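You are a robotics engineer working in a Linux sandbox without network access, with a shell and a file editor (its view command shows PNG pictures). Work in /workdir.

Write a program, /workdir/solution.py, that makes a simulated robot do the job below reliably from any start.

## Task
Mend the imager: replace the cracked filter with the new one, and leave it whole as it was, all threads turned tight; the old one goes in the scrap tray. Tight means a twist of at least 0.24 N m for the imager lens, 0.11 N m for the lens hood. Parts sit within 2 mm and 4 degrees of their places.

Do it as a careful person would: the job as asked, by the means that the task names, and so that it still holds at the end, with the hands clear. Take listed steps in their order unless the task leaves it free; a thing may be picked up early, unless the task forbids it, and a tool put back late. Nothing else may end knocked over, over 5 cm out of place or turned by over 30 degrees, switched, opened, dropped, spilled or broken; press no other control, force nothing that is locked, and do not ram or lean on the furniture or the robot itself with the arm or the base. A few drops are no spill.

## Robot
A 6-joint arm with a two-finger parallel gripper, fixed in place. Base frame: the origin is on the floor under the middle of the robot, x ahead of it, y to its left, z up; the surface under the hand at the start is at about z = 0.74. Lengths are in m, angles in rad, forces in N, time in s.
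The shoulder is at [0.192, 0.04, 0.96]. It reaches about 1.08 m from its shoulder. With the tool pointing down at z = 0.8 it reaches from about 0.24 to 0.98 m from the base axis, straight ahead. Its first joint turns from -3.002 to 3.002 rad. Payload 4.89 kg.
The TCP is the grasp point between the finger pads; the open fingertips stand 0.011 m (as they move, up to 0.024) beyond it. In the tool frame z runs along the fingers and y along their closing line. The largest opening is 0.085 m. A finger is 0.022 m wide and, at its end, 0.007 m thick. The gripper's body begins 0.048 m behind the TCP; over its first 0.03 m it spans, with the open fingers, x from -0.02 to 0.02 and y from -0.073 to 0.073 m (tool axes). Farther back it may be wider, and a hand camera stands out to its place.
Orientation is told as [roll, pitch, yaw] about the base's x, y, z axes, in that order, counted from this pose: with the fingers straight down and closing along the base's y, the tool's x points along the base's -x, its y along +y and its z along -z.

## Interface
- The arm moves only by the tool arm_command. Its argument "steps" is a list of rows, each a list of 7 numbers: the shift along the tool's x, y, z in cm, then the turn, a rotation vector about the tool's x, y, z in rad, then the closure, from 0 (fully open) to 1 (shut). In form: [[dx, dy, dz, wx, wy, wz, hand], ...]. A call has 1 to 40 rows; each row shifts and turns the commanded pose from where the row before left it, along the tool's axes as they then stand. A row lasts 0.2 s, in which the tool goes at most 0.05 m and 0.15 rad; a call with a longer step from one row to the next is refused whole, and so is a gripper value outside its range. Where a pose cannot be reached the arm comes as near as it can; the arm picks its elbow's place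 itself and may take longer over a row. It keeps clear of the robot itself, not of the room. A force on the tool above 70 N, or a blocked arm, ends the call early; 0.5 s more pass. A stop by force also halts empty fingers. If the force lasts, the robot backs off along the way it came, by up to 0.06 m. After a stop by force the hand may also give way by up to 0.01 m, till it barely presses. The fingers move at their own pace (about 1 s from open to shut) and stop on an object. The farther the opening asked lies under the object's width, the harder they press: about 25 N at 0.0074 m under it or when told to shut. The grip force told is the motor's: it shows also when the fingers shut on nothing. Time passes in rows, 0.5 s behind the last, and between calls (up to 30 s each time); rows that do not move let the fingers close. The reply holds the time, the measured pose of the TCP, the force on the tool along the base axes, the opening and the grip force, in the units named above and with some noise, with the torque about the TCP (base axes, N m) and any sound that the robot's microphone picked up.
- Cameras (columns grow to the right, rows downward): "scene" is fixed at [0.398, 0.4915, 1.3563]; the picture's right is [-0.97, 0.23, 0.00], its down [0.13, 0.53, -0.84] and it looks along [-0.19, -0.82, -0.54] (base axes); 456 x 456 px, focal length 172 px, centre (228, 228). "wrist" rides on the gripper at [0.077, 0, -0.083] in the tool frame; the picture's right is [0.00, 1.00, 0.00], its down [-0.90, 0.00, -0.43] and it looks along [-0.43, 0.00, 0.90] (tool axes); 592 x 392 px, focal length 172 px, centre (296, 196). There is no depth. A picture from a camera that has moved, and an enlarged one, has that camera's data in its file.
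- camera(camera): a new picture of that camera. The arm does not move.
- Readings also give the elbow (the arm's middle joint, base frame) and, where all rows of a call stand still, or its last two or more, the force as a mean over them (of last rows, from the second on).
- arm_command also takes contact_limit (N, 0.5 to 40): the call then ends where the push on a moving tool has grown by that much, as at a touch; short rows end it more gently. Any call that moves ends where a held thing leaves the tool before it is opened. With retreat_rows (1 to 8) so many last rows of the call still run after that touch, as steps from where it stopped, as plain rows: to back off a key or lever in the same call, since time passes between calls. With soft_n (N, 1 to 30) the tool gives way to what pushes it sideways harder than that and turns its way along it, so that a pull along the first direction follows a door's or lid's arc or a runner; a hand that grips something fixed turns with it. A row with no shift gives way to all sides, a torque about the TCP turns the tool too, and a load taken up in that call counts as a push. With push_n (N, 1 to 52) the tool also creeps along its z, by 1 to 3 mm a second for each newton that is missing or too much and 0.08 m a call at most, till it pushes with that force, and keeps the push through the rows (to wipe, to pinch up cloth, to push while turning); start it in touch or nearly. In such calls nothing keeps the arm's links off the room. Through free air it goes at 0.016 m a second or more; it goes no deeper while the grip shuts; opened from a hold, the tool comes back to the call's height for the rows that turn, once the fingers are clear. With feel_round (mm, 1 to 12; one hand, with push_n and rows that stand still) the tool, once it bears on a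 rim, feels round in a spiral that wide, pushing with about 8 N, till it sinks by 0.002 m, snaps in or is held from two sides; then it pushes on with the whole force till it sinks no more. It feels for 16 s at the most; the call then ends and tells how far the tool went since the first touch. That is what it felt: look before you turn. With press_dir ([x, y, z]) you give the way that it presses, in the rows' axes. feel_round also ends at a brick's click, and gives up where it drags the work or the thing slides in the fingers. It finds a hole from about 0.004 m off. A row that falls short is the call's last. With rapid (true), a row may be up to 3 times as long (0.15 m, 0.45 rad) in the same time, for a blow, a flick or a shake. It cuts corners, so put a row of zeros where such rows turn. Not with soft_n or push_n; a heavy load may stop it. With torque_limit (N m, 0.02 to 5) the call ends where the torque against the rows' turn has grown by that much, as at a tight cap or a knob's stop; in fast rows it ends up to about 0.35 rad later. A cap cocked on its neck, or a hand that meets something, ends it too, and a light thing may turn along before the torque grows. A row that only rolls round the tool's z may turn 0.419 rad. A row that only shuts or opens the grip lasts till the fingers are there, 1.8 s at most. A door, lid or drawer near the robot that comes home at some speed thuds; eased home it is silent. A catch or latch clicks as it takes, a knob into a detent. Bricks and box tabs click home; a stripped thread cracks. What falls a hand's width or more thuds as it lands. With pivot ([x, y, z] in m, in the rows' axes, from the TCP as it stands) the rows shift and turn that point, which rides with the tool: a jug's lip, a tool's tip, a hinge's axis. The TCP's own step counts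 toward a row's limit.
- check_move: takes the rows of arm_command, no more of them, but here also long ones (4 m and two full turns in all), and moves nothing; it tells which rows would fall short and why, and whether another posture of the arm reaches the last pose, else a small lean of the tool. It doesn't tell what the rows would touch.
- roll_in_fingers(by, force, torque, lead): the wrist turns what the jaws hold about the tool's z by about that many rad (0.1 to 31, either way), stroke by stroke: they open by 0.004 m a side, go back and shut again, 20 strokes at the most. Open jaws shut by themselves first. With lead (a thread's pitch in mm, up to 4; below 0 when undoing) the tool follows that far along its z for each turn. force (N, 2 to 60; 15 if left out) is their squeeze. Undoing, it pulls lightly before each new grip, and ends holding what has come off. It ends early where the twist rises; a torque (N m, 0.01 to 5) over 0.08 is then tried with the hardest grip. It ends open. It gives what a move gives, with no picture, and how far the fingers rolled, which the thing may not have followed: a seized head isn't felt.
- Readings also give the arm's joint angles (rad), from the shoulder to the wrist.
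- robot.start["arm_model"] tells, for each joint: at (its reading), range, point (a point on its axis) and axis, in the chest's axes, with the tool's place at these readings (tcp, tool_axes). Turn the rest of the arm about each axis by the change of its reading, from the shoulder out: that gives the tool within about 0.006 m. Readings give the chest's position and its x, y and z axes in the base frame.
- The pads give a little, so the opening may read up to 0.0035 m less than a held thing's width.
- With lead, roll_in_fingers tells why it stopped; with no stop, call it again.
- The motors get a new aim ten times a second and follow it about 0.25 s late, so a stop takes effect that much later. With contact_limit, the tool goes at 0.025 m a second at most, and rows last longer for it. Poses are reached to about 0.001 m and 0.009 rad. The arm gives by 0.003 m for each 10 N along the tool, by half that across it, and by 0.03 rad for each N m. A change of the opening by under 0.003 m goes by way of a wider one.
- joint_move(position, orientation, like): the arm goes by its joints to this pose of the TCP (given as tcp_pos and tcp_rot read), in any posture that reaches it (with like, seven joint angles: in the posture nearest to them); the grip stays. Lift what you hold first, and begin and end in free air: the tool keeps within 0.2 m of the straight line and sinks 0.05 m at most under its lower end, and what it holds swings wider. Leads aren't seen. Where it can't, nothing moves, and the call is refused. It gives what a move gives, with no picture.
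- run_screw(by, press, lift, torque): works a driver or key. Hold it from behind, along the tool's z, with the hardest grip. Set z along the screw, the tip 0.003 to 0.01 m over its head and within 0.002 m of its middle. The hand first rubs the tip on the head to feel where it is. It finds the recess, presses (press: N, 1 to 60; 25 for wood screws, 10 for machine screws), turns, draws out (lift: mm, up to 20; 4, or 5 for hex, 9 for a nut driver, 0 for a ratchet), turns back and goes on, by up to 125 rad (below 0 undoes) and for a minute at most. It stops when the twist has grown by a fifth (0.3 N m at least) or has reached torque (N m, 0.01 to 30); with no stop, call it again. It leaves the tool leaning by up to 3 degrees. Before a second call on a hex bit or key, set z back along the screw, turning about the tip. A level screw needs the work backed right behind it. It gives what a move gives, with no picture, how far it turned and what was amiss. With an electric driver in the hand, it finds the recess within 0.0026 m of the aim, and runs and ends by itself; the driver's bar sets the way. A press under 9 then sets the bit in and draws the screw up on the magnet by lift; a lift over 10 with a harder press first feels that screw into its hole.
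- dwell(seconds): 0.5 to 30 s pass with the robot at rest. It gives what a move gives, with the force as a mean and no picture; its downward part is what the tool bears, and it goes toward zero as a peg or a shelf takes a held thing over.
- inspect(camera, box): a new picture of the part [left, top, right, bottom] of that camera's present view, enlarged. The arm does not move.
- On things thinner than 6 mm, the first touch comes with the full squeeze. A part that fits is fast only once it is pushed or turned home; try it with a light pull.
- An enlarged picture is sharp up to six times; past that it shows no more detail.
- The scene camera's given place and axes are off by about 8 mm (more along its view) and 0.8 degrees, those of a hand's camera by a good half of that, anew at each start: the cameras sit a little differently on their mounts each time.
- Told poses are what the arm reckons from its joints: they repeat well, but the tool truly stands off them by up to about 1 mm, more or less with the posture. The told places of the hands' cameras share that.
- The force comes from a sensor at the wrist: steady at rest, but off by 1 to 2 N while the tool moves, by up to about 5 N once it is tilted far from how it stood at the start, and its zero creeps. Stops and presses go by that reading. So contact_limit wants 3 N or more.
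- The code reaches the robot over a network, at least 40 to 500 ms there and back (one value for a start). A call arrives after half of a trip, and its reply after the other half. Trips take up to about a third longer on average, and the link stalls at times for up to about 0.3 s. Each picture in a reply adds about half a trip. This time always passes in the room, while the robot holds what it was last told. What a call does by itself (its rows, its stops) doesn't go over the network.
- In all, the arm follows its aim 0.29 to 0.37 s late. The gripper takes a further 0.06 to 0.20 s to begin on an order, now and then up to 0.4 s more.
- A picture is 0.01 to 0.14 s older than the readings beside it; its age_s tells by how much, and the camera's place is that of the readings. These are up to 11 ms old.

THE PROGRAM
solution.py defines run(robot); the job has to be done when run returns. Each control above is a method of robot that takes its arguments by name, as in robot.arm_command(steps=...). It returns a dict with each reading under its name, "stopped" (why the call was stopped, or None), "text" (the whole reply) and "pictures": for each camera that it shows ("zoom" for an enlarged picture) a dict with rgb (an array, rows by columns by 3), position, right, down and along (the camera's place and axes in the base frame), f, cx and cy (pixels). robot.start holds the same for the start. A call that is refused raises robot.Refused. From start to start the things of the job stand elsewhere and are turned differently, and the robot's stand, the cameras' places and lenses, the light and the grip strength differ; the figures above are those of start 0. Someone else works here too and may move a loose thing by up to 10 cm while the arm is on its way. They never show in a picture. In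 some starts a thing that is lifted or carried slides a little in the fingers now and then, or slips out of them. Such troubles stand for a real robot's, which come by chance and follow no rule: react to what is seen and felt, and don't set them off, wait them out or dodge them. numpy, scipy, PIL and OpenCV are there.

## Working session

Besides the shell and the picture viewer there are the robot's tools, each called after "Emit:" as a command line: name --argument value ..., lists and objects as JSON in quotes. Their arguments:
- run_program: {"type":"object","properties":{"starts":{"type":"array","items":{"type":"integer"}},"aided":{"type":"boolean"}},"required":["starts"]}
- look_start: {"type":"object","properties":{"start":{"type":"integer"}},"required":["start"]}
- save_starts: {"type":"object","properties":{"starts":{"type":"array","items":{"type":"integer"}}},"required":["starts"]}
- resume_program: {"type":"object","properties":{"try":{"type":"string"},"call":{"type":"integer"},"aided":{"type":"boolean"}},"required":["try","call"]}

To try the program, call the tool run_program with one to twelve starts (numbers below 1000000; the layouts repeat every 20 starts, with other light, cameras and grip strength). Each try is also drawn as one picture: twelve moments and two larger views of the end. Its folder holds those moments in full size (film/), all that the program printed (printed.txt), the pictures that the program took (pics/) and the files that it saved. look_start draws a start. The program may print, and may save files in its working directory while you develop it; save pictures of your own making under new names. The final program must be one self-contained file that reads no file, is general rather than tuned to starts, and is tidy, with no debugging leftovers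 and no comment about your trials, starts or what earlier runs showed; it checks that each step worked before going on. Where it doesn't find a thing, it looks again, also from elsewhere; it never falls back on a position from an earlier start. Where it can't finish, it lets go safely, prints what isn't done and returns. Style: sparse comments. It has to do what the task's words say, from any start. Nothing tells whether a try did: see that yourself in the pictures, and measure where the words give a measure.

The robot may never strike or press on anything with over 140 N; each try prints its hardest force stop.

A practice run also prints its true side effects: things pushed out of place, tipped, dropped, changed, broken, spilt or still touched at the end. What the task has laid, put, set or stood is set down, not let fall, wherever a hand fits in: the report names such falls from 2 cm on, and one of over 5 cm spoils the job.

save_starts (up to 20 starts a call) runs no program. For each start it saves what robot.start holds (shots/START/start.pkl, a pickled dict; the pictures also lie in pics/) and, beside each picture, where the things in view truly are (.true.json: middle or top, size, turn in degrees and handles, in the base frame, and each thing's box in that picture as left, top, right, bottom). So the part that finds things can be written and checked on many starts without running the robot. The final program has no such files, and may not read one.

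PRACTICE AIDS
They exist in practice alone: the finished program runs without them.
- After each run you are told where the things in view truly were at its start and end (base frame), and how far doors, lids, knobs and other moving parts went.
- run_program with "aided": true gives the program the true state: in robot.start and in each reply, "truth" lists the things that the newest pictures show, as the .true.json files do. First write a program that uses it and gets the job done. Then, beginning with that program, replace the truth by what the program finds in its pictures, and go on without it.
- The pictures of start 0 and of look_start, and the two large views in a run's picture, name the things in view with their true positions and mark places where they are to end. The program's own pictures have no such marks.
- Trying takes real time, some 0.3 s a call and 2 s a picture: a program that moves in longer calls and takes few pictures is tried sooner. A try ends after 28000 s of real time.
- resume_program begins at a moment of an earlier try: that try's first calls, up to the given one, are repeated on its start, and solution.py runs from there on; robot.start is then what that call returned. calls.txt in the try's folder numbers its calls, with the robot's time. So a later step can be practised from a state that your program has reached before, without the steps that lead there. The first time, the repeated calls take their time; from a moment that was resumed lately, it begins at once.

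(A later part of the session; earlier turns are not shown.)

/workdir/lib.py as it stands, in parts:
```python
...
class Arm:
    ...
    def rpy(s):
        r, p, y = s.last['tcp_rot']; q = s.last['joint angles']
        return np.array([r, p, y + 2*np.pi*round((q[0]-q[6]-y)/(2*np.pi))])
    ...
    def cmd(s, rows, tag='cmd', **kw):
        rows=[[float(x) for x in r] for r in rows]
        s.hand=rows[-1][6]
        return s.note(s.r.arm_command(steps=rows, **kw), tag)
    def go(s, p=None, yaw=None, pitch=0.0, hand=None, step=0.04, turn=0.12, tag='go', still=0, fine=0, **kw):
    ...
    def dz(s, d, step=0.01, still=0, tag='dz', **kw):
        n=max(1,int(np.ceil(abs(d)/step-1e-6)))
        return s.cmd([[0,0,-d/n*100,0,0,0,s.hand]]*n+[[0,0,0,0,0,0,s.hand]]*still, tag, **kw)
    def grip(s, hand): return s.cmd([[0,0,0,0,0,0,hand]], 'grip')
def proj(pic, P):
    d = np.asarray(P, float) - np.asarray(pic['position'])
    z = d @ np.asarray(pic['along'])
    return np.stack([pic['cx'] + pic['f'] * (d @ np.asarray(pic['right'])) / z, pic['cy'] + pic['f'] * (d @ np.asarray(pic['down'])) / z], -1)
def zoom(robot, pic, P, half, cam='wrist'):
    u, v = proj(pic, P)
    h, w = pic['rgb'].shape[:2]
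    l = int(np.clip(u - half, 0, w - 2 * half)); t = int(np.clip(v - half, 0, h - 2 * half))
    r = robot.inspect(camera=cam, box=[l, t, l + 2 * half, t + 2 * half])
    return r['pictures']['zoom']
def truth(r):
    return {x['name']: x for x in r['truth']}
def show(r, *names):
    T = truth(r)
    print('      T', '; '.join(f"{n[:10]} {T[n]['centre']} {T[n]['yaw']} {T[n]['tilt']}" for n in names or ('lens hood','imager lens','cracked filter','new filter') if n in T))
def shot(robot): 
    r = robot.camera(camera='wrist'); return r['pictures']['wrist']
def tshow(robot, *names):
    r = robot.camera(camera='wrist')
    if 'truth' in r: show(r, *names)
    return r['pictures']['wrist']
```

Emit:
resume_program --try "006_start2" --call 95 --aided true

```text
start 2: the program ran to its end; ended at 205 s after 12 calls; force stops 0; side effects: ir hood is still touched; picture: runs/007_start2/film.png
truly, at the start (base frame, m): new filter middle [0.49, 0.501, 0.747], turned -60.0 degrees; lamp ring middle [0.394, 0.635, 0.803], turned -90.0 degrees; imager lens middle [0.394, 0.635, 0.832], turned -90.0 degrees; lens hood middle [0.394, 0.635, 0.864], turned -90.0 degrees; cracked filter middle [0.394, 0.635, 0.861], turned -90.0 degrees; scrap tray inside top [0.384, 0.81, 0.744], turned 90.0 degrees; brown mailer left inner wall middle [0.338, 0.243, 0.741], turned to 0.0 degrees (shut 90.0, open 0.0); brown mailer left wall top middle [0.338, 0.215, 0.741], turned to -0.0 degrees (shut 90.0, open 0.0); loan battery middle [0.464, 0.333, 0.753], turned -2.0 degrees; brown mailer left outer wall middle [0.338, 0.187, 0.741], turned to -0.0 degrees (shut 90.0, open 0.0); brown mailer left front ear middle [0.263, 0.18, 0.741], turned to -0.0 degrees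 (shut 90.0, open 0.0); brown mailer left back ear middle [0.413, 0.18, 0.741], turned to 0.0 degrees (shut 90.0, open 0.0); brown mailer left lid wing middle [0.492, 0.172, 0.741], turned to 0.0 degrees (shut 90.0, open 0.0); brown mailer middle [0.338, 0.065, 0.741], turned -90.0 degrees; brown mailer front wall middle [0.261, 0.065, 0.741], turned to 0.0 degrees (shut 90.0, open 0.0); brown mailer back wall middle [0.415, 0.065, 0.741], turned to -0.0 degrees (shut 90.0, open 0.0)
truly, at the end (base frame, m): new filter middle [0.394, 0.635, 0.861], turned -59.0 degrees; lamp ring middle [0.394, 0.635, 0.803], turned -90.0 degrees; imager lens middle [0.394, 0.635, 0.832], turned -90.0 degrees; lens hood middle [0.384, 0.631, 0.915], turned 63.0 degrees; cracked filter middle [0.383, 0.81, 0.751], turned -82.0 degrees; scrap tray inside top [0.384, 0.81, 0.744], turned 90.0 degrees; scrap tray middle [0.384, 0.81, 0.753], turned -90.0 degrees; leaflet middle [0.677, 0.645, 0.873], turned -89.0 degrees; loan battery middle [0.464, 0.333, 0.753], turned -2.0 degrees; brown mailer left inner wall middle [0.338, 0.243, 0.741], turned to 0.0 degrees (shut 90.0, open 0.0)
truly, parts that move: brown mailer left inner wall turns from 90 (shut) to 0 (open) degrees: 0 at the start, 0 to 0 on the way, 0 at the end; brown mailer left wall top turns from 90 (shut) to 0 (open) degrees: -0 at the start, -0 to -0 on the way, -0 at the end; brown mailer left outer wall turns from 90 (shut) to 0 (open) degrees: -0 at the start, -0 to -0 on the way, -0 at the end; brown mailer left front ear turns from 90 (shut) to 0 (open) degrees: -0 at the start, -0 to -0 on the way, -0 at the end; brown mailer left back ear turns from 90 (shut) to 0 (open) degrees: 0 at the start, 0 to 0 on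 the way, 0 at the end; brown mailer left lid wing turns from 90 (shut) to 0 (open) degrees: 0 at the start, 0 to 0 on the way, 0 at the end; brown mailer front wall turns from 90 (shut) to 0 (open) degrees: 0 at the start, 0 to 0 on the way, 0 at the end; brown mailer back wall turns from 90 (shut) to 0 (open) degrees: -0 at the start, -0 to -0 on the way, -0 at the end
      T lens hood [0.319, 0.549, 0.758] -92.0 0
grip t=195.4 p=[0.3014 0.5507 0.7827] rpy=[-0.007 -0.005  0.801] F=[0.87, -0.32, 2.83] M=[-0.13, -0.18, -0.02] w=0.0485 g=26.4
      T lens hood [0.31, 0.559, 0.758] -92.0 0
      T lens hood [0.31, 0.559, 0.758] -92.0 0
dz t=196.7 p=[0.3009 0.5506 0.8196] rpy=[-0.002 -0.002  0.801] F=[0.1, 0.3, -0.6] M=[-0.05, 0.0, -0.01] w=0.0485 g=26.0
      T lens hood [0.309, 0.559, 0.795] -92.0 0
dz t=197.6 p=[0.3005 0.5502 0.8601] rpy=[-0.002 -0.002  0.801] F=[0.2, 0.0, -0.6] M=[-0.02, 0.01, -0.01] w=0.0485 g=25.9
      T lens hood [0.309, 0.559, 0.835] -92.0 0
dz t=198.5 p=[0.3005 0.5505 0.9001] rpy=[-0.002 -0.002  0.801] F=[0.3, 0.4, -0.8] M=[-0.07, 0.03, 0.0] w=0.0485 g=26.4
      T lens hood [0.309, 0.559, 0.875] -92.0 0
dz t=199.4 p=[0.3005 0.5504 0.9396] rpy=[-0.002 -0.002  0.801] F=[0.1, 0.2, -0.3] M=[-0.05, -0.01, -0.01] w=0.0485 g=25.6
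      T lens hood [0.309, 0.559, 0.915] -92.0 0
go t=204.7 p=[0.3945 0.6349 0.9398] rpy=[ 0.004 -0.003  3.492] F=[0.7, -0.1, -0.2] M=[-0.03, 0.05, 0.0] w=0.0485 g=25.9
      T lens hood [0.384, 0.631, 0.915] 63.0 1
      T lens hood [0.384, 0.631, 0.915] 63.0 1; imager len [0.394, 0.635, 0.832] -90.0 0; cracked fi [0.383, 0.81, 0.751] -82.0 0; new filter [0.394, 0.635, 0.861] -59.0 0
```

```bash
cd /workdir; cat > ex6.py <<'EOF'
def run(robot):
    a = Arm(robot,0.1)
    c = np.array([0.394,0.635,0.864])
    a.dz(0.05,0.04)
    h=truth(robot.camera(camera='wrist'))['lens hood']['centre'][:2]
    a.go([*h,0.82],0.8)
    a.go([*h,0.778],0.8,fine=1)
    r=a.grip(0.6); show(r,'lens hood')
    a.dz(0.16,0.04)
    r=a.go([c[0],c[1],0.94],3.5); show(r,'lens hood')
    r=a.go([c[0],c[1],0.915],3.5,fine=2); show(r,'lens hood')
    r=a.dz(-0.04,0.002,contact_limit=4); show(r,'lens hood')
    pic=tshow(robot); zoom(robot,pic,c,60)
    for k in range(4):
        for i in range(5):
            r=a.cmd([[0,0,0,0,0,0.2,a.hand]]*5+[[0,0,0,0,0,0,a.hand]]*2, push_n=4, torque_limit=0.08)
            show(r,'lens hood')
            if r['stopped']: return
        a.grip(0.25)
        r=a.cmd([[0,0,0,0,0,-0.4,a.hand]]*12+[[0,0,0,0,0,-0.2,a.hand]]); show(r,'lens hood')
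        a.grip(0.6)
EOF
cat lib.py ex6.py > solution.py
```

```text
(no output)
```

Emit:
resume_program --try "006_start2" --call 95 --aided true

```text
start 2: the program ran to its end; ended at 273 s after 42 calls; force stops 0; side effects: ir hood is still touched; picture: runs/008_start2/film.png
truly, at the start (base frame, m): new filter middle [0.49, 0.501, 0.747], turned -60.0 degrees; lamp ring middle [0.394, 0.635, 0.803], turned -90.0 degrees; imager lens middle [0.394, 0.635, 0.832], turned -90.0 degrees; lens hood middle [0.394, 0.635, 0.864], turned -90.0 degrees; cracked filter middle [0.394, 0.635, 0.861], turned -90.0 degrees; scrap tray inside top [0.384, 0.81, 0.744], turned 90.0 degrees; brown mailer left inner wall middle [0.338, 0.243, 0.741], turned to 0.0 degrees (shut 90.0, open 0.0); brown mailer left wall top middle [0.338, 0.215, 0.741], turned to -0.0 degrees (shut 90.0, open 0.0); loan battery middle [0.464, 0.333, 0.753], turned -2.0 degrees; brown mailer left outer wall middle [0.338, 0.187, 0.741], turned to -0.0 degrees (shut 90.0, open 0.0); brown mailer left front ear middle [0.263, 0.18, 0.741], turned to -0.0 degrees (shut 90.0, open 0.0); brown mailer left back ear middle [0.413, 0.18, 0.741], turned to 0.0 degrees (shut 90.0, open 0.0); brown mailer left lid wing middle [0.492, 0.172, 0.741], turned to 0.0 degrees (shut 90.0, open 0.0); brown mailer middle [0.338, 0.065, 0.741], turned -90.0 degrees; brown mailer front wall middle [0.261, 0.065, 0.741], turned to 0.0 degrees (shut 90.0, open 0.0); brown mailer back wall middle [0.415, 0.065, 0.741], turned to -0.0 degrees (shut 90.0, open 0.0)
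truly, at the end (base frame, m): new filter middle [0.394, 0.635, 0.861], turned -59.0 degrees; lamp ring middle [0.394, 0.635, 0.803], turned -90.0 degrees; imager lens middle [0.394, 0.635, 0.832], turned -90.0 degrees; lens hood middle [0.394, 0.635, 0.864], turned 69.0 degrees; cracked filter middle [0.383, 0.81, 0.751], turned -82.0 degrees; scrap tray inside top [0.384, 0.81, 0.744], turned 90.0 degrees; scrap tray middle [0.384, 0.81, 0.753], turned -90.0 degrees; leaflet middle [0.677, 0.645, 0.873], turned -89.0 degrees; loan battery middle [0.464, 0.333, 0.753], turned -2.0 degrees; brown mailer left inner wall middle [0.338, 0.243, 0.741], turned to 0.0 degrees (shut 90.0, open 0.0); brown mailer left wall top middle [0.338, 0.215, 0.741], turned to -0.0 degrees (shut 90.0, open 0.0)
truly, parts that move: brown mailer left inner wall turns from 90 (shut) to 0 (open) degrees: 0 at the start, 0 to 0 on the way, 0 at the end; brown mailer left wall top turns from 90 (shut) to 0 (open) degrees: -0 at the start, -0 to -0 on the way, -0 at the end; brown mailer left outer wall turns from 90 (shut) to 0 (open) degrees: -0 at the start, -0 to -0 on the way, -0 at the end; brown mailer left front ear turns from 90 (shut) to 0 (open) degrees: -0 at the start, -0 to -0 on the way, -0 at the end; brown mailer left back ear turns from 90 (shut) to 0 (open) degrees: 0 at the start, 0 to 0 on the way, 0 at the end; brown mailer left lid wing turns from 90 (shut) to 0 (open) degrees: 0 at the start, 0 to 0 on the way, 0 at the end; brown mailer front wall turns from 90 (shut) to 0 (open) degrees: 0 at the start, 0 to 0 on the way, 0 at the end; brown mailer back wall turns from 90 (shut) to 0 (open) degrees: -0 at the start, -0 to -0 on the way, -0 at the end
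 0.865] -150.0 0
grip t=242.9 p=[0.394  0.635  0.8832] rpy=[ 0.003  0.002 -1.495] F=[-0.13, 0.39, -0.33] M=[-0.08, -0.01, 0.0] w=0.0639 g=0.0
cmd t=246.2 p=[0.3939 0.6348 0.8811] rpy=[-0.002  0.004  3.506] F=[0.1, 0.5, -0.1] M=[-0.09, -0.01, -0.01] w=0.0639 g=0.1
      T lens hood [0.394, 0.635, 0.865] -150.0 0
grip t=247.5 p=[0.3939 0.6349 0.8812] rpy=[-0.002  0.004  3.506] F=[-0.19, 0.96, 0.18] M=[-0.14, -0.04, 0.0] w=0.0491 g=25.6
cmd t=249.6 p=[0.3938 0.6348 0.8811] rpy=[-0.002  0.005  2.506] F=[-0.16, 0.82, 4.13] M=[-0.31, 0.23, 0.02] w=0.0491 g=25.4
      T lens hood [0.394, 0.635, 0.865] 153.0 0
cmd t=252.1 p=[0.3938 0.6347 0.881 ] rpy=[ 0.    -0.003  1.501] F=[0.0, -0.11, 4.27] M=[-0.12, 0.13, 0.02] w=0.0491 g=25.0
      T lens hood [0.394, 0.635, 0.865] 96.0 0
cmd t=254.2 p=[0.3937 0.6348 0.8808] rpy=[ 0.002 -0.003  0.504] F=[0.1, -0.26, 4.1] M=[-0.05, 0.09, 0.02] w=0.0491 g=25.7
      T lens hood [0.394, 0.635, 0.865] 38.0 0
cmd t=256.3 p=[0.3936 0.6349 0.8807] rpy=[ 0.002 -0.004 -0.495] F=[-0.27, -0.04, 4.18] M=[-0.06, 0.02, 0.02] w=0.0491 g=25.4
      T lens hood [0.394, 0.635, 0.865] -19.0 0
cmd t=258.4 p=[0.3937 0.635  0.8806] rpy=[ 0.003  0.    -1.499] F=[0.24, 0.82, 4.07] M=[-0.24, 0.22, 0.02] w=0.0491 g=25.5
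      T lens hood [0.394, 0.635, 0.865] -76.0 0
grip t=259.9 p=[0.3938 0.635  0.8806] rpy=[ 0.001  0.    -1.501] F=[0.36, 0.62, -0.18] M=[-0.12, 0.01, 0.0] w=0.0636 g=0.2
cmd t=263.2 p=[0.3938 0.6349 0.8792] rpy=[-0.004  0.002  3.506] F=[0.3, 0.5, 0.0] M=[-0.09, 0.03, 0.01] w=0.0636 g=0.0
      T lens hood [0.394, 0.635, 0.865] -76.0 0
grip t=264.5 p=[0.3938 0.6349 0.8793] rpy=[-0.002  0.002  3.504] F=[0.16, 0.28, -0.06] M=[-0.09, -0.02, 0.02] w=0.0496 g=25.9
cmd t=266.6 p=[0.3938 0.6351 0.8791] rpy=[-0.003  0.002  2.499] F=[-0.36, -0.19, 3.91] M=[-0.12, 0.0, 0.03] w=0.0496 g=26.1
      T lens hood [0.394, 0.635, 0.864] -134.0 0
cmd t=268.7 p=[0.3939 0.6351 0.879 ] rpy=[-0.005 -0.003  1.499] F=[-0.23, -0.5, 4.13] M=[-0.05, 0.14, 0.04] w=0.0496 g=26.0
      T lens hood [0.394, 0.635, 0.864] 169.0 0
cmd t=270.8 p=[0.3941 0.635  0.8789] rpy=[-0.001 -0.007  0.499] F=[-0.28, -0.15, 3.92] M=[-0.3, -0.11, 0.04] w=0.0496 g=25.7
      T lens hood [0.394, 0.635, 0.864] 111.0 0
cmd t=272.5 p=[0.3943 0.6347 0.8783] rpy=[ 0.002 -0.005 -0.299] F=[0.7, 0.5, -0.1] M=[0.05, 0.01, -0.17] w=0.05 g=25.9
     ['stopped in row 6: the torque grew by the amount asked; the commanded pose is now the measured one']
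      T lens hood [0.394, 0.635, 0.864] 69.0 0
```

```bash
cd /workdir; cat runs/008_start2/printed.txt | cut -c1-170; tail -3 runs/008_start2/calls.txt
```

```text
dz t=194.5 p=[0.3005 0.5505 0.83  ] rpy=[ 0.    -0.005  0.801] F=[0.7, 0.2, -0.6] M=[-0.04, 0.1, -0.03] w=0.0768 g=0.0
go t=195.6 p=[0.3189 0.549  0.8205] rpy=[-0.002  0.005  0.794] F=[0.2, 0.7, -0.6] M=[-0.13, 0.0, 0.01] w=0.0768 g=0.1
go t=196.7 p=[0.3189 0.5491 0.7776] rpy=[-0.002  0.     0.801] F=[0.3, 0.5, 0.2] M=[-0.07, 0.02, 0.01] w=0.0768 g=0.0
go t=197.6 p=[0.319  0.5492 0.7778] rpy=[-0.002 -0.002  0.801] F=[0.3, 0.4, 0.3] M=[-0.08, 0.03, 0.01] w=0.0768 g=0.1
grip t=199.3 p=[0.319  0.5492 0.7779] rpy=[-0.002 -0.002  0.801] F=[0.31, 0.66, 0.18] M=[-0.13, 0.03, 0.02] w=0.05 g=25.6
      T lens hood [0.319, 0.549, 0.758] -92.0 0
dz t=200.8 p=[0.3194 0.5484 0.9386] rpy=[-0.002 -0.002  0.801] F=[0.2, 0.1, -0.8] M=[-0.03, 0.01, -0.01] w=0.05 g=25.5
go t=206.1 p=[0.3939 0.6358 0.9398] rpy=[ 0.    -0.003  3.499] F=[-0.4, 0.5, -0.4] M=[-0.08, -0.08, -0.01] w=0.05 g=25.7
      T lens hood [0.394, 0.636, 0.92] 63.0 0
go t=207.2 p=[0.3944 0.6343 0.9152] rpy=[ 0.    -0.003  3.498] F=[0.6, 0.1, -0.3] M=[-0.05, 0.06, 0.01] w=0.05 g=25.9
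go t=208.1 p=[0.3939 0.6356 0.9152] rpy=[ 0.    -0.003  3.498] F=[-0.1, 0.2, -0.3] M=[-0.04, -0.04, 0.0] w=0.05 g=25.6
go t=209.0 p=[0.3931 0.6345 0.9152] rpy=[0.    0.009 3.506] F=[0.4, 0.4, -0.6] M=[-0.08, 0.03, -0.01] w=0.05 g=26.1
      T lens hood [0.394, 0.635, 0.895] 63.0 1
dz t=212.8 p=[0.3936 0.6349 0.8863] rpy=[0.    0.009 3.506] F=[0.4, 0.6, 0.1] M=[-0.04, 0.07, 0.01] w=0.05 g=25.6
     ["stopped in row 16: the force on the tool changed by as much as was asked; the commanded pose now lies on the row's line, as far along as the tool got"]
      T lens hood [0.394, 0.635, 0.866] 63.0 0
      T lens hood [0.394, 0.635, 0.866] 63.0 0; imager len [0.394, 0.635, 0.832] -90.0 0; cracked fi [0.383, 0.81, 0.751] -82.0 0; new filter [0.394, 0.635, 0.861] -59.0 
cmd t=215.2 p=[0.3937 0.6353 0.8862] rpy=[-0.002  0.005  2.503] F=[-0.83, -0.48, 3.65] M=[-0.1, 0.07, 0.03] w=0.05 g=25.8
      T lens hood [0.394, 0.635, 0.866] 6.0 0
cmd t=217.3 p=[0.394  0.6354 0.886 ] rpy=[-0.005 -0.004  1.498] F=[-0.57, -0.65, 3.74] M=[-0.11, 0.0, 0.04] w=0.05 g=25.8
      T lens hood [0.394, 0.635, 0.866] -52.0 0
cmd t=219.4 p=[0.3944 0.635  0.8857] rpy=[-0.005 -0.007  0.501] F=[-0.44, -0.78, 3.61] M=[-0.07, 0.03, 0.02] w=0.05 g=26.1
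      T lens hood [0.394, 0.635, 0.866] -109.0 0
cmd t=221.5 p=[0.3944 0.6346 0.8855] rpy=[ 0.002 -0.005 -0.496] F=[-0.52, -0.16, 3.87] M=[-0.29, 0.13, 0.02] w=0.05 g=26.3
      T lens hood [0.394, 0.635, 0.866] -166.0 0
cmd t=223.6 p=[0.3939 0.6344 0.8856] rpy=[ 0.002  0.004 -1.496] F=[0.22, -0.57, 4.22] M=[-0.08, 0.13, 0.04] w=0.05 g=26.1
      T lens hood [0.394, 0.635, 0.866] 136.0 0
grip t=225.4 p=[0.3939 0.6344 0.8856] rpy=[ 0.002  0.004 -1.498] F=[0.96, 0.27, 0.03] M=[-0.03, 0.09, 0.0] w=0.0639 g=0.0
cmd t=228.7 p=[0.3938 0.6349 0.8838] rpy=[-0.002  0.009  3.51 ] F=[0.0, 0.5, -0.5] M=[-0.07, -0.02, 0.01] w=0.0639 g=0.1
      T lens hood [0.394, 0.635, 0.866] 136.0 0
grip t=230.0 p=[0.3939 0.6349 0.884 ] rpy=[-0.002  0.009  3.499] F=[-0.13, 0.53, -0.23] M=[-0.07, -0.02, 0.01] w=0.05 g=25.2
cmd t=232.5 p=[0.3939 0.6351 0.8838] rpy=[-0.003  0.005  2.506] F=[-0.56, -0.22, 3.68] M=[-0.14, 0.03, 0.02] w=0.05 g=26.0
      T lens hood [0.394, 0.635, 0.866] 79.0 0
cmd t=234.6 p=[0.394  0.6351 0.8837] rpy=[-0.007  0.     1.503] F=[-1.06, -0.73, 4.52] M=[-0.1, -0.05, 0.03] w=0.05 g=25.4
      T lens hood [0.394, 0.635, 0.865] 22.0 0
cmd t=236.7 p=[0.3942 0.635  0.8835] rpy=[-0.002 -0.006  0.504] F=[-0.49, -0.12, 3.33] M=[-0.24, -0.12, 0.0] w=0.05 g=25.7
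      T lens hood [0.394, 0.635, 0.865] -35.0 0
cmd t=239.2 p=[0.3941 0.6349 0.8833] rpy=[ 0.002 -0.005 -0.494] F=[-0.62, -0.12, 3.42] M=[-0.19, 0.08, 0.02] w=0.05 g=25.6
      T lens hood [0.394, 0.635, 0.865] -92.0 0
cmd t=241.4 p=[0.394  0.635  0.8832] rpy=[ 0.003  0.002 -1.495] F=[-0.88, -0.91, 3.98] M=[-0.09, -0.02, 0.02] w=0.05 g=25.9
      T lens hood [0.394, 0.635, 0.865] -150.0 0
grip t=242.9 p=[0.394  0.635  0.8832] rpy=[ 0.003  0.002 -1.495] F=[-0.13, 0.39, -0.33] M=[-0.08, -0.01, 0.0] w=0.0639 g=0.0
cmd t=246.2 p=[0.3939 0.6348 0.8811] rpy=[-0.002  0.004  3.506] F=[0.1, 0.5, -0.1] M=[-0.09, -0.01, -0.01] w=0.0639 g=0.1
      T lens hood [0.394, 0.635, 0.865] -150.0 0
grip t=247.5 p=[0.3939 0.6349 0.8812] rpy=[-0.002  0.004  3.506] F=[-0.19, 0.96, 0.18] M=[-0.14, -0.04, 0.0] w=0.0491 g=25.6
cmd t=249.6 p=[0.3938 0.6348 0.8811] rpy=[-0.002  0.005  2.506] F=[-0.16, 0.82, 4.13] M=[-0.31, 0.23, 0.02] w=0.0491 g=25.4
      T lens hood [0.394, 0.635, 0.865] 153.0 0
cmd t=252.1 p=[0.3938 0.6347 0.881 ] rpy=[ 0.    -0.003  1.501] F=[0.0, -0.11, 4.27] M=[-0.12, 0.13, 0.02] w=0.0491 g=25.0
      T lens hood [0.394, 0.635, 0.865] 96.0 0
cmd t=254.2 p=[0.3937 0.6348 0.8808] rpy=[ 0.002 -0.003  0.504] F=[0.1, -0.26, 4.1] M=[-0.05, 0.09, 0.02] w=0.0491 g=25.7
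      T lens hood [0.394, 0.635, 0.865] 38.0 0
cmd t=256.3 p=[0.3936 0.6349 0.8807] rpy=[ 0.002 -0.004 -0.495] F=[-0.27, -0.04, 4.18] M=[-0.06, 0.02, 0.02] w=0.0491 g=25.4
      T lens hood [0.394, 0.635, 0.865] -19.0 0
cmd t=258.4 p=[0.3937 0.635  0.8806] rpy=[ 0.003  0.    -1.499] F=[0.24, 0.82, 4.07] M=[-0.24, 0.22, 0.02] w=0.0491 g=25.5
      T lens hood [0.394, 0.635, 0.865] -76.0 0
grip t=259.9 p=[0.3938 0.635  0.8806] rpy=[ 0.001  0.    -1.501] F=[0.36, 0.62, -0.18] M=[-0.12, 0.01, 0.0] w=0.0636 g=0.2
cmd t=263.2 p=[0.3938 0.6349 0.8792] rpy=[-0.004  0.002  3.506] F=[0.3, 0.5, 0.0] M=[-0.09, 0.03, 0.01] w=0.0636 g=0.0
      T lens hood [0.394, 0.635, 0.865] -76.0 0
grip t=264.5 p=[0.3938 0.6349 0.8793] rpy=[-0.002  0.002  3.504] F=[0.16, 0.28, -0.06] M=[-0.09, -0.02, 0.02] w=0.0496 g=25.9
cmd t=266.6 p=[0.3938 0.6351 0.8791] rpy=[-0.003  0.002  2.499] F=[-0.36, -0.19, 3.91] M=[-0.12, 0.0, 0.03] w=0.0496 g=26.1
      T lens hood [0.394, 0.635, 0.864] -134.0 0
cmd t=268.7 p=[0.3939 0.6351 0.879 ] rpy=[-0.005 -0.003  1.499] F=[-0.23, -0.5, 4.13] M=[-0.05, 0.14, 0.04] w=0.0496 g=26.0
      T lens hood [0.394, 0.635, 0.864] 169.0 0
cmd t=270.8 p=[0.3941 0.635  0.8789] rpy=[-0.001 -0.007  0.499] F=[-0.28, -0.15, 3.92] M=[-0.3, -0.11, 0.04] w=0.0496 g=25.7
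      T lens hood [0.394, 0.635, 0.864] 111.0 0
cmd t=272.5 p=[0.3943 0.6347 0.8783] rpy=[ 0.002 -0.005 -0.299] F=[0.7, 0.5, -0.1] M=[0.05, 0.01, -0.17] w=0.05 g=25.9
     ['stopped in row 6: the torque grew by the amount asked; the commanded pose is now the measured one']
      T lens hood [0.394, 0.635, 0.864] 69.0 0
135 268.7 s arm_command
136 270.8 s arm_command
137 272.5 s arm_command
```

```bash
cd /workdir; cat > ex7.py <<'EOF'
def run(robot):
    a = Arm(robot,0.6)
    tshow(robot)
    y0=a.rpy[2]
    robot.arm_command(steps=[[0,0,0,0,0,0.15,a.hand]]*2)
    for i in range(45):
        r=robot.arm_command(steps=[[0,0,0,0,0,0.03 if i<25 else 0.06,a.hand]]+[[0,0,0,0,0,0,a.hand]]*2)
        a.last=r; T=truth(r)
        extra=[l for l in r['text'].split('\n') if not l.startswith(('t:','tcp_','contact_force','wrist_torque','gripper_w','grasp_f','joint angles','elbow','chest','mean force','joints allow'))]
        print(round(y0-a.rpy[2],3), r['wrist_torque'][2], T['lens hood']['yaw'], T['imager lens']['yaw'], T['new filter']['yaw'], r['gripper_width'], extra or '')
EOF
cat lib.py ex7.py > solution.py
```

```text
(no output)
```

Emit:
resume_program --try "008_start2" --call 136 --aided true

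```text
start 2: the program ran to its end; ended at 331 s after 47 calls; force stops 0; side effects: ir hood is still touched; picture: runs/009_start2/film.png
truly, at the start (base frame, m): new filter middle [0.49, 0.501, 0.747], turned -60.0 degrees; lamp ring middle [0.394, 0.635, 0.803], turned -90.0 degrees; imager lens middle [0.394, 0.635, 0.832], turned -90.0 degrees; lens hood middle [0.394, 0.635, 0.864], turned -90.0 degrees; cracked filter middle [0.394, 0.635, 0.861], turned -90.0 degrees; scrap tray inside top [0.384, 0.81, 0.744], turned 90.0 degrees; brown mailer left inner wall middle [0.338, 0.243, 0.741], turned to 0.0 degrees (shut 90.0, open 0.0); brown mailer left wall top middle [0.338, 0.215, 0.741], turned to -0.0 degrees (shut 90.0, open 0.0); loan battery middle [0.464, 0.333, 0.753], turned -2.0 degrees; brown mailer left outer wall middle [0.338, 0.187, 0.741], turned to -0.0 degrees (shut 90.0, open 0.0); brown mailer left front ear middle [0.263, 0.18, 0.741], turned to -0.0 degrees (shut 90.0, open 0.0); brown mailer left back ear middle [0.413, 0.18, 0.741], turned to 0.0 degrees (shut 90.0, open 0.0); brown mailer left lid wing middle [0.492, 0.172, 0.741], turned to 0.0 degrees (shut 90.0, open 0.0); brown mailer middle [0.338, 0.065, 0.741], turned -90.0 degrees; brown mailer front wall middle [0.261, 0.065, 0.741], turned to 0.0 degrees (shut 90.0, open 0.0); brown mailer back wall middle [0.415, 0.065, 0.741], turned to -0.0 degrees (shut 90.0, open 0.0)
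truly, at the end (base frame, m): new filter middle [0.394, 0.635, 0.861], turned -60.0 degrees; lamp ring middle [0.394, 0.635, 0.803], turned -90.0 degrees; imager lens middle [0.394, 0.635, 0.832], turned -90.0 degrees; lens hood middle [0.394, 0.635, 0.864], turned 62.0 degrees; cracked filter middle [0.383, 0.81, 0.751], turned -82.0 degrees; scrap tray inside top [0.384, 0.81, 0.744], turned 90.0 degrees; scrap tray middle [0.384, 0.81, 0.753], turned -90.0 degrees; leaflet middle [0.677, 0.645, 0.873], turned -89.0 degrees; loan battery middle [0.464, 0.333, 0.753], turned -2.0 degrees; brown mailer left inner wall middle [0.338, 0.243, 0.741], turned to 0.0 degrees (shut 90.0, open 0.0)
truly, parts that move: brown mailer left inner wall turns from 90 (shut) to 0 (open) degrees: 0 at the start, 0 to 0 on the way, 0 at the end; brown mailer left wall top turns from 90 (shut) to 0 (open) degrees: -0 at the start, -0 to -0 on the way, -0 at the end; brown mailer left outer wall turns from 90 (shut) to 0 (open) degrees: -0 at the start, -0 to -0 on the way, -0 at the end; brown mailer left front ear turns from 90 (shut) to 0 (open) degrees: -0 at the start, -0 to -0 on the way, -0 at the end; brown mailer left back ear turns from 90 (shut) to 0 (open) degrees: 0 at the start, 0 to 0 on the way, 0 at the end; brown mailer left lid wing turns from 90 (shut) to 0 (open) degrees: 0 at the start, 0 to 0 on the way, 0 at the end; brown mailer front wall turns from 90 (shut) to 0 (open) degrees: 0 at the start, 0 to 0 on the way, 0 at the end; brown mailer back wall turns from 90 (shut) to 0 (open) degrees: -0 at the start, -0 to -0 on the way, -0 at the end
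      T lens hood [0.394, 0.635, 0.864] 111.0 0; imager len [0.394, 0.635, 0.832] -90.0 0; cracked fi [0.383, 0.81, 0.751] -82.0 0; new filter [0.394, 0.635, 0.861] -59.0 0
0.326 0.02 92.0 -90.0 -59.0 0.0496 
0.354 0.03 91.0 -90.0 -59.0 0.0496 
0.387 0.06 89.0 -90.0 -59.0 0.0496 
0.415 0.06 87.0 -90.0 -59.0 0.0496 
0.444 0.08 85.0 -90.0 -59.0 0.0496 
0.471 0.08 84.0 -90.0 -59.0 0.0496 
0.502 0.1 82.0 -90.0 -59.0 0.0496 
0.534 0.12 80.0 -90.0 -59.0 0.0496 
0.567 0.03 78.0 -90.0 -59.0 0.0496 
0.595 0.02 77.0 -90.0 -59.0 0.0496 
0.623 0.02 75.0 -90.0 -59.0 0.0496 
0.656 0.04 73.0 -90.0 -59.0 0.0496 
0.684 0.04 71.0 -90.0 -59.0 0.0496 
0.708 0.19 70.0 -90.0 -60.0 0.0496 
0.745 0.21 68.0 -90.0 -60.0 0.0496 
0.768 0.2 67.0 -90.0 -60.0 0.0496 
0.803 0.2 65.0 -90.0 -60.0 0.0496 
0.83 0.21 63.0 -90.0 -60.0 0.0496 
0.85 0.51 62.0 -90.0 -60.0 0.0496 
0.879 0.6 62.0 -90.0 -60.0 0.0496 
0.908 0.55 62.0 -90.0 -60.0 0.0496 
0.939 0.53 62.0 -90.0 -60.0 0.05 
0.972 0.42 62.0 -90.0 -60.0 0.05 
1.005 0.44 62.0 -90.0 -60.0 0.05 
1.03 0.4 62.0 -90.0 -60.0 0.05 
1.101 0.22 62.0 -90.0 -60.0 0.0496 
1.161 0.25 62.0 -90.0 -60.0 0.0491 
1.202 0.68 62.0 -90.0 -60.0 0.0491 
1.269 0.58 62.0 -90.0 -60.0 0.0496 
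1.333 0.42 62.0 -90.0 -60.0 0.05 
1.393 0.43 62.0 -90.0 -60.0 0.05 
1.45 0.4 62.0 -90.0 -60.0 0.05 
1.511 0.43 62.0 -90.0 -60.0 0.0496 
1.577 0.43 62.0 -90.0 -60.0 0.0496 
1.626 0.69 62.0 -90.0 -60.0 0.0496 
1.686 0.58 62.0 -90.0 -60.0 0.0496 
1.752 0.4 62.0 -90.0 -60.0 0.05 
1.817 0.34 62.0 -90.0 -60.0 0.05 
1.874 0.38 62.0 -90.0 -60.0 0.0496 
1.926 0.59 62.0 -90.0 -60.0 0.0496 
1.989 0.55 62.0 -90.0 -60.0 0.0496 
2.049 0.54 62.0 -90.0 -60.0 0.0496 
2.115 0.39 62.0 -90.0 -60.0 0.05 
2.178 0.33 62.0 -90.0 -60.0 0.05 
2.235 0.32 62.0 -90.0 -60.0 0.05
```

```bash
cd /workdir; cat >> lib.py <<'EOF'
def twist(a, d, n, names=('lens hood','imager lens')):
    y0=a.rpy[2]; out=[]
    for i in range(n):
        r=a.r.arm_command(steps=[[0,0,0,0,0,d,a.hand]]+[[0,0,0,0,0,0,a.hand]]*2)
        a.last=r; T=truth(r)
        extra=[l for l in r['text'].split('\n') if not l.startswith(('t:','tcp_','contact_force','wrist_torque','gripper_w','grasp_f','joint angles','elbow','chest','mean force','joints allow'))]
        out.append(f"{y0-a.rpy[2]:.2f}:{r['wrist_torque'][2]}:"+'/'.join(str(int(T[k]['yaw'])) for k in names if k in T)+(str(extra) if extra else ''))
    print('twist', ' '.join(out))
EOF
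cat > ex8.py <<'EOF'
def run(robot):
    a = Arm(robot,0.0)
    c = np.array([0.394,0.635,0.864])
    a.go([c[0],c[1],0.93],0.8,hand=0.3)
    a.go([c[0],c[1],0.85],0.8,fine=2)
    a.grip(0.65)
    tshow(robot)
    twist(a,0.02,20,('imager lens',))
    a.grip(0.3); a.grip(0.65)
    twist(a,-0.03,30,('imager lens',))
    twist(a,0.03,40,('imager lens',))
EOF
cat lib.py ex8.py > solution.py
```

```text
(no output)
```

Emit:
resume_program --try "005_start2" --call 72 --aided true

```text
start 2: the program ran to its end; ended at 296 s after 98 calls; force stops 0; side effects: ir lens is still touched; picture: runs/010_start2/film.png
truly, at the start (base frame, m): new filter middle [0.49, 0.501, 0.747], turned -60.0 degrees; lamp ring middle [0.394, 0.635, 0.803], turned -90.0 degrees; imager lens middle [0.394, 0.635, 0.832], turned -90.0 degrees; lens hood middle [0.394, 0.635, 0.864], turned -90.0 degrees; cracked filter middle [0.394, 0.635, 0.861], turned -90.0 degrees; scrap tray inside top [0.384, 0.81, 0.744], turned 90.0 degrees; brown mailer left inner wall middle [0.338, 0.243, 0.741], turned to 0.0 degrees (shut 90.0, open 0.0); brown mailer left wall top middle [0.338, 0.215, 0.741], turned to -0.0 degrees (shut 90.0, open 0.0); loan battery middle [0.464, 0.333, 0.753], turned -2.0 degrees; brown mailer left outer wall middle [0.338, 0.187, 0.741], turned to -0.0 degrees (shut 90.0, open 0.0); brown mailer left front ear middle [0.263, 0.18, 0.741], turned to -0.0 degrees (shut 90.0, open 0.0); brown mailer left back ear middle [0.413, 0.18, 0.741], turned to 0.0 degrees (shut 90.0, open 0.0); brown mailer left lid wing middle [0.492, 0.172, 0.741], turned to 0.0 degrees (shut 90.0, open 0.0); brown mailer middle [0.338, 0.065, 0.741], turned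 -90.0 degrees; brown mailer front wall middle [0.261, 0.065, 0.741], turned to 0.0 degrees (shut 90.0, open 0.0); brown mailer back wall middle [0.415, 0.065, 0.741], turned to -0.0 degrees (shut 90.0, open 0.0)
truly, at the end (base frame, m): new filter middle [0.49, 0.501, 0.747], turned -60.0 degrees; lamp ring middle [0.394, 0.635, 0.803], turned -90.0 degrees; imager lens middle [0.394, 0.635, 0.832], turned -90.0 degrees; lens hood middle [0.301, 0.55, 0.758], turned -90.0 degrees; cracked filter middle [0.383, 0.81, 0.751], turned -82.0 degrees; scrap tray inside top [0.384, 0.81, 0.744], turned 90.0 degrees; scrap tray middle [0.384, 0.81, 0.753], turned -90.0 degrees; leaflet middle [0.677, 0.645, 0.873], turned -89.0 degrees; loan battery middle [0.464, 0.333, 0.753], turned -2.0 degrees; brown mailer left inner wall middle [0.338, 0.243, 0.741], turned to 0.0 degrees (shut 90.0, open 0.0)
truly, parts that move: brown mailer left inner wall turns from 90 (shut) to 0 (open) degrees: 0 at the start, 0 to 0 on the way, 0 at the end; brown mailer left wall top turns from 90 (shut) to 0 (open) degrees: -0 at the start, -0 to -0 on the way, -0 at the end; brown mailer left outer wall turns from 90 (shut) to 0 (open) degrees: -0 at the start, -0 to -0 on the way, -0 at the end; brown mailer left front ear turns from 90 (shut) to 0 (open) degrees: -0 at the start, -0 to -0 on the way, -0 at the end; brown mailer left back ear turns from 90 (shut) to 0 (open) degrees: 0 at the start, 0 to 0 on the way, 0 at the end; brown mailer left lid wing turns from 90 (shut) to 0 (open) degrees: 0 at the start, 0 to 0 on the way, 0 at the end; brown mailer front wall turns from 90 (shut) to 0 (open) degrees: 0 at the start, 0 to 0 on the way, 0 at the end; brown mailer back wall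 turns from 90 (shut) to 0 (open) degrees: -0 at the start, -0 to -0 on the way, -0 at the end
go t=171.0 p=[0.394 0.635 0.93 ] rpy=[0.005 0.004 0.799] F=[-0.1, 0.5, -0.1] M=[-0.11, -0.05, 0.0] w=0.0592 g=0.1
go t=172.3 p=[0.3949 0.6347 0.8497] rpy=[-0.004  0.     0.798] F=[0.2, 0.0, 0.4] M=[-0.02, 0.02, 0.01] w=0.0592 g=0.0
go t=173.2 p=[0.3939 0.635  0.8499] rpy=[-0.004 -0.002  0.798] F=[0.4, 0.3, -0.1] M=[-0.06, 0.05, 0.02] w=0.0592 g=0.0
go t=174.1 p=[0.3941 0.6351 0.8509] rpy=[0.005 0.002 0.798] F=[0.1, 0.6, 0.0] M=[-0.1, -0.01, 0.0] w=0.0592 g=0.1
grip t=175.6 p=[0.3942 0.635  0.8509] rpy=[0.004 0.002 0.801] F=[0.34, -0.26, -0.19] M=[-0.02, -0.03, 0.0] w=0.0405 g=25.5
      T lens hood [0.301, 0.55, 0.758] -90.0 0; imager len [0.394, 0.635, 0.832] -90.0 0; cracked fi [0.383, 0.81, 0.751] -82.0 0; new filter [0.49, 0.501, 0.747] -60.0 0
twist 0.01:0.39:-90 0.02:0.45:-90 0.05:0.52:-90 0.07:0.55:-90 0.08:0.6:-90 0.10:0.6:-90 0.12:0.48:-90 0.14:0.46:-90 0.16:0.4:-90 0.19:0.4:-90 0.20:0.42:-90 0.23:0.38:-90 0.25:0.24:-90 0.27:0.25:-90 0.29:0.32:-90 0.31:0.3:-90 0.32:0.41:-90 0.35:0.47:-90 0.36:0.51:-90 0.38:0.56:-90
grip t=203.1 p=[0.3942 0.635  0.8509] rpy=[0.    0.    0.403] F=[0.36, 0.29, -0.02] M=[-0.09, 0.02, 0.0] w=0.06 g=0.1
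grip t=204.6 p=[0.3942 0.635  0.851 ] rpy=[0.    0.    0.403] F=[0.43, 0.53, 0.25] M=[-0.08, 0.03, 0.0] w=0.0408 g=26.2
twist -0.02:-0.29:-90 -0.05:-0.36:-90 -0.07:-0.44:-90 -0.10:-0.42:-88 -0.14:-0.43:-87 -0.17:-0.43:-85 -0.20:-0.42:-83 -0.22:-0.4:-82 -0.26:-0.37:-80 -0.29:-0.32:-78 -0.32:-0.29:-76 -0.35:-0.26:-74 -0.38:-0.21:-73 -0.41:-0.19:-71 -0.44:-0.15:-69 -0.48:-0.13:-67 -0.50:-0.11:-66 -0.54:-0.09:-64 -0.57:-0.04:-62 -0.60:-0.04:-60 -0.62:-0.04:-59 -0.66:-0.02:-57 -0.69:-0.03:-55 -0.72:-0.04:-54 -0.74:-0.04:-52 -0.78:-0.03:-50 -0.81:-0.04:-48 -0.83:-0.03:-47 -0.86:-0.03:-45 -0.90:-0.03:-43
twist 0.03:0.04:-45 0.05:0.04:-46 0.08:0.03:-48 0.11:0.04:-50 0.14:0.03:-52 0.17:0.03:-53 0.20:0.03:-55 0.23:0.04:-57 0.26:0.03:-58 0.30:0.04:-60 0.32:0.06:-62 0.35:0.07:-63 0.38:0.11:-65 0.42:0.14:-67 0.44:0.17:-68 0.47:0.19:-70 0.50:0.22:-72 0.53:0.26:-73 0.55:0.29:-75 0.58:0.3:-77 0.62:0.33:-78 0.64:0.37:-80 0.68:0.41:-82 0.70:0.43:-83 0.73:0.46:-84 0.76:0.45:-86 0.79:0.45:-88 0.82:0.46:-90 0.85:0.49:-90 0.88:0.53:-90 0.91:0.63:-90 0.94:0.46:-90 0.97:0.44:-90 1.01:0.43:-90 1.04:0.39:-90 1.07:0.26:-90 1.10:0.34:-90 1.12:0.39:-90 1.15:0.47:-90 1.18:0.51:-90
```

```bash
cd /workdir; cat > ex9.py <<'EOF'
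def run(robot):
    a = Arm(robot,0.0)
    c = np.array(truth(robot.start)['lens hood']['centre'])
    a.go([c[0],c[1],1.0],0)
    a.go([c[0],c[1],0.93],0)
    a.go([c[0],c[1],0.882],0,fine=2,hand=0.2)
    a.grip(0.6)
    tshow(robot)
    twist(a,-0.02,30)
    twist(a,0.02,42)
    a.grip(0.25); a.grip(0.6)
    twist(a,-0.02,35)
EOF
cat lib.py ex9.py > solution.py
```

```text
(no output)
```

Emit:
run_program --starts '[7]' --aided true

```text
start 7: the program ran to its end; ended at 163 s after 116 calls; force stops 0; side effects: ir hood is still touched; picture: runs/011_start7/film.png
truly, at the start (base frame, m): new filter middle [0.468, 0.471, 0.747], turned -17.0 degrees; lamp ring middle [0.394, 0.635, 0.803], turned -90.0 degrees; imager lens middle [0.394, 0.635, 0.832], turned -90.0 degrees; lens hood middle [0.394, 0.635, 0.864], turned -90.0 degrees; cracked filter middle [0.394, 0.635, 0.861], turned -90.0 degrees; scrap tray inside top [0.384, 0.81, 0.744], turned 90.0 degrees
truly, at the end (base frame, m): new filter middle [0.468, 0.471, 0.747], turned -17.0 degrees; lamp ring middle [0.394, 0.635, 0.803], turned -90.0 degrees; imager lens middle [0.394, 0.635, 0.832], turned -90.0 degrees; lens hood middle [0.394, 0.635, 0.864], turned -51.0 degrees; cracked filter middle [0.394, 0.635, 0.861], turned -90.0 degrees; scrap tray inside top [0.384, 0.81, 0.744], turned 90.0 degrees; scrap tray middle [0.384, 0.81, 0.753], turned -90.0 degrees; leaflet middle [0.706, 0.701, 0.873], turned -90.0 degrees; loan battery middle [0.464, 0.333, 0.753], turned -2.0 degrees; brown mailer left inner wall middle [0.338, 0.243, 0.741], turned to 0.0 degrees (shut 90.0, open 0.0)
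truly, parts that move: brown mailer left inner wall turns from 90 (shut) to 0 (open) degrees: 0 at the start, 0 to 0 on the way, 0 at the end; brown mailer left wall top turns from 90 (shut) to 0 (open) degrees: -0 at the start, -0 to -0 on the way, -0 at the end
] M=[-0.08, 0.05, 0.0] w=0.0499 g=31.3
      T lens hood [0.394, 0.635, 0.864] -90.0 0; imager len [0.394, 0.635, 0.832] -90.0 0; cracked fi [0.394, 0.635, 0.861] -90.0 0; new filter [0.468, 0.471, 0.747] -17.0 0
twist -0.01:-0.2:-89/-90 -0.03:-0.18:-88/-90 -0.05:-0.18:-87/-90 -0.07:-0.17:-86/-90 -0.09:-0.17:-85/-90 -0.11:-0.18:-84/-90 -0.13:-0.16:-83/-90 -0.15:-0.17:-81/-90 -0.17:-0.15:-80/-90 -0.20:-0.15:-79/-90 -0.22:-0.13:-78/-90 -0.24:-0.09:-77/-90 -0.26:-0.01:-76/-90 -0.28:-0.1:-75/-90 -0.30:-0.1:-73/-90 -0.32:-0.1:-72/-90 -0.34:-0.07:-71/-90 -0.36:-0.07:-70/-90 -0.38:-0.07:-69/-90 -0.40:-0.04:-67/-90 -0.42:-0.04:-66/-90 -0.44:-0.02:-66/-90 -0.46:-0.02:-64/-90 -0.48:-0.02:-63/-90 -0.50:-0.02:-62/-90 -0.52:0.02:-61/-90 -0.54:0.0:-60/-90 -0.56:0.0:-58/-90 -0.58:0.0:-57/-90 -0.60:0.0:-56/-90
twist 0.01:0.01:-57/-90 0.03:0.04:-58/-90 0.05:0.03:-59/-90 0.07:0.04:-60/-90 0.09:0.04:-62/-90 0.11:0.05:-63/-90 0.13:0.06:-64/-90 0.16:0.05:-65/-90 0.17:0.02:-66/-90 0.19:0.07:-67/-90 0.21:0.06:-68/-90 0.23:0.08:-69/-90 0.25:0.08:-70/-90 0.28:0.11:-72/-90 0.29:0.1:-72/-90 0.31:0.13:-74/-90 0.33:0.14:-75/-90 0.35:0.06:-76/-90 0.37:0.15:-77/-90 0.39:0.15:-78/-90 0.41:0.17:-79/-90 0.43:0.18:-81/-90 0.45:0.17:-81/-90 0.47:0.19:-83/-90 0.49:0.2:-84/-90 0.51:0.2:-85/-90 0.53:0.21:-86/-90 0.55:0.2:-87/-90 0.57:0.21:-88/-90 0.59:0.22:-90/-90 0.60:0.54:-90/-90 0.62:0.55:-90/-90 0.63:0.67:-90/-90 0.66:0.61:-90/-90 0.68:0.55:-90/-90 0.70:0.56:-90/-90 0.72:0.47:-90/-90 0.74:0.44:-90/-90 0.77:0.37:-90/-90 0.77:0.77:-90/-90 0.80:0.64:-90/-90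 0.82:0.7:-90/-90
grip t=111.7 p=[0.3942 0.6355 0.8822] rpy=[ 0.002 -0.005 -0.239] F=[0.15, 0.12, 0.71] M=[-0.03, 0.01, 0.01] w=0.0645 g=0.1
grip t=113.3 p=[0.3941 0.635  0.8825] rpy=[ 0.    -0.005 -0.237] F=[-0.14, -1.1, 0.07] M=[-0.1, 0.06, 0.03] w=0.0491 g=30.7
twist -0.01:-0.16:-89/-90 -0.03:-0.17:-88/-90 -0.05:-0.18:-87/-90 -0.07:-0.2:-86/-90 -0.09:-0.19:-85/-90 -0.11:-0.17:-84/-90 -0.13:-0.18:-83/-90 -0.15:-0.16:-82/-90 -0.17:-0.15:-80/-90 -0.19:-0.12:-79/-90 -0.21:-0.13:-79/-90 -0.23:-0.11:-77/-90 -0.26:-0.11:-76/-90 -0.27:-0.09:-75/-90 -0.30:-0.1:-74/-90 -0.31:-0.07:-73/-90 -0.34:-0.07:-72/-90 -0.35:-0.07:-71/-90 -0.38:-0.06:-69/-90 -0.39:-0.06:-69/-90 -0.41:-0.05:-67/-90 -0.44:-0.04:-66/-90 -0.45:-0.01:-65/-90 -0.48:-0.02:-64/-90 -0.49:-0.01:-63/-90 -0.52:-0.01:-62/-90 -0.53:0.0:-61/-90 -0.56:0.0:-59/-90 -0.58:0.01:-58/-90 -0.59:0.0:-57/-90 -0.62:-0.01:-56/-90 -0.64:0.0:-55/-90 -0.65:0.0:-54/-90 -0.68:0.0:-52/-90 -0.70:0.01:-51/-90
```

```bash
cd /workdir; cat > ex10.py <<'EOF'
LOG=[]
def rec(a, tag, r, cam):
    p=dict(r['pictures'][cam]); p.update(tag=tag, tcp=r['tcp_pos'], rot=r['tcp_rot'], q=r['joint angles'], w=r['gripper_width'], truth=r.get('truth'))
    LOG.append(p); return p
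def run(robot):
    a = Arm(robot,0.0)
    a.note=lambda r,tag='': (setattr(a,'last',r), r)[1]
    rec(a,'start',robot.start,'wrist'); rec(a,'scene',robot.start,'scene')
    c = np.array(truth(robot.start)['lens hood']['centre'])
    p=a.p; p[2]=1.15
    q1=a.last['joint angles'][0]
    for d in (-1.6,0,1.6):
        a.go(p,q1+d); rec(a,'pan',robot.camera(camera='wrist'),'wrist')
    a.go([c[0],c[1],1.10],None)
    q1=a.last['joint angles'][0]
    for d in (2.35,0.8,-0.8,-2.35):
        a.go([c[0],c[1],1.06],q1+d); rec(a,'map',robot.camera(camera='wrist'),'wrist')
    top=np.array([c[0],c[1],0.882])
    for d,z,fw,side in ((-2.35,0.95,0,0),(-0.8,0.91,0,0),(0.8,0.95,0.03,0.03),(2.35,0.91,0,0),(0.8,0.91,0,0),(0,0.93,0.04,-0.03)):
        y=q1+d
        a.go([c[0]+fw*np.cos(y)-side*np.sin(y),c[1]+fw*np.sin(y)+side*np.cos(y),z],y)
        pic=shot(robot); u,v=proj(pic,top)
        r=robot.inspect(camera='wrist',box=[int(u-75),int(v-50),int(u+76),int(v+50)])
        rec(a,'cal',r,'zoom')
    a.go([c[0],c[1],0.92],q1,hand=0.53,fine=1)
    r=a.dz(-0.025,0.002,contact_limit=3)
    print('touch',r['tcp_pos'],r['gripper_width'],r['contact_force'],r['stopped'])
    a.dz(0.05,0.04)
    pickle.dump(LOG,open('log.pkl','wb'))
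EOF
cat lib.py ex10.py > solution.py
```

```text
(no output)
```

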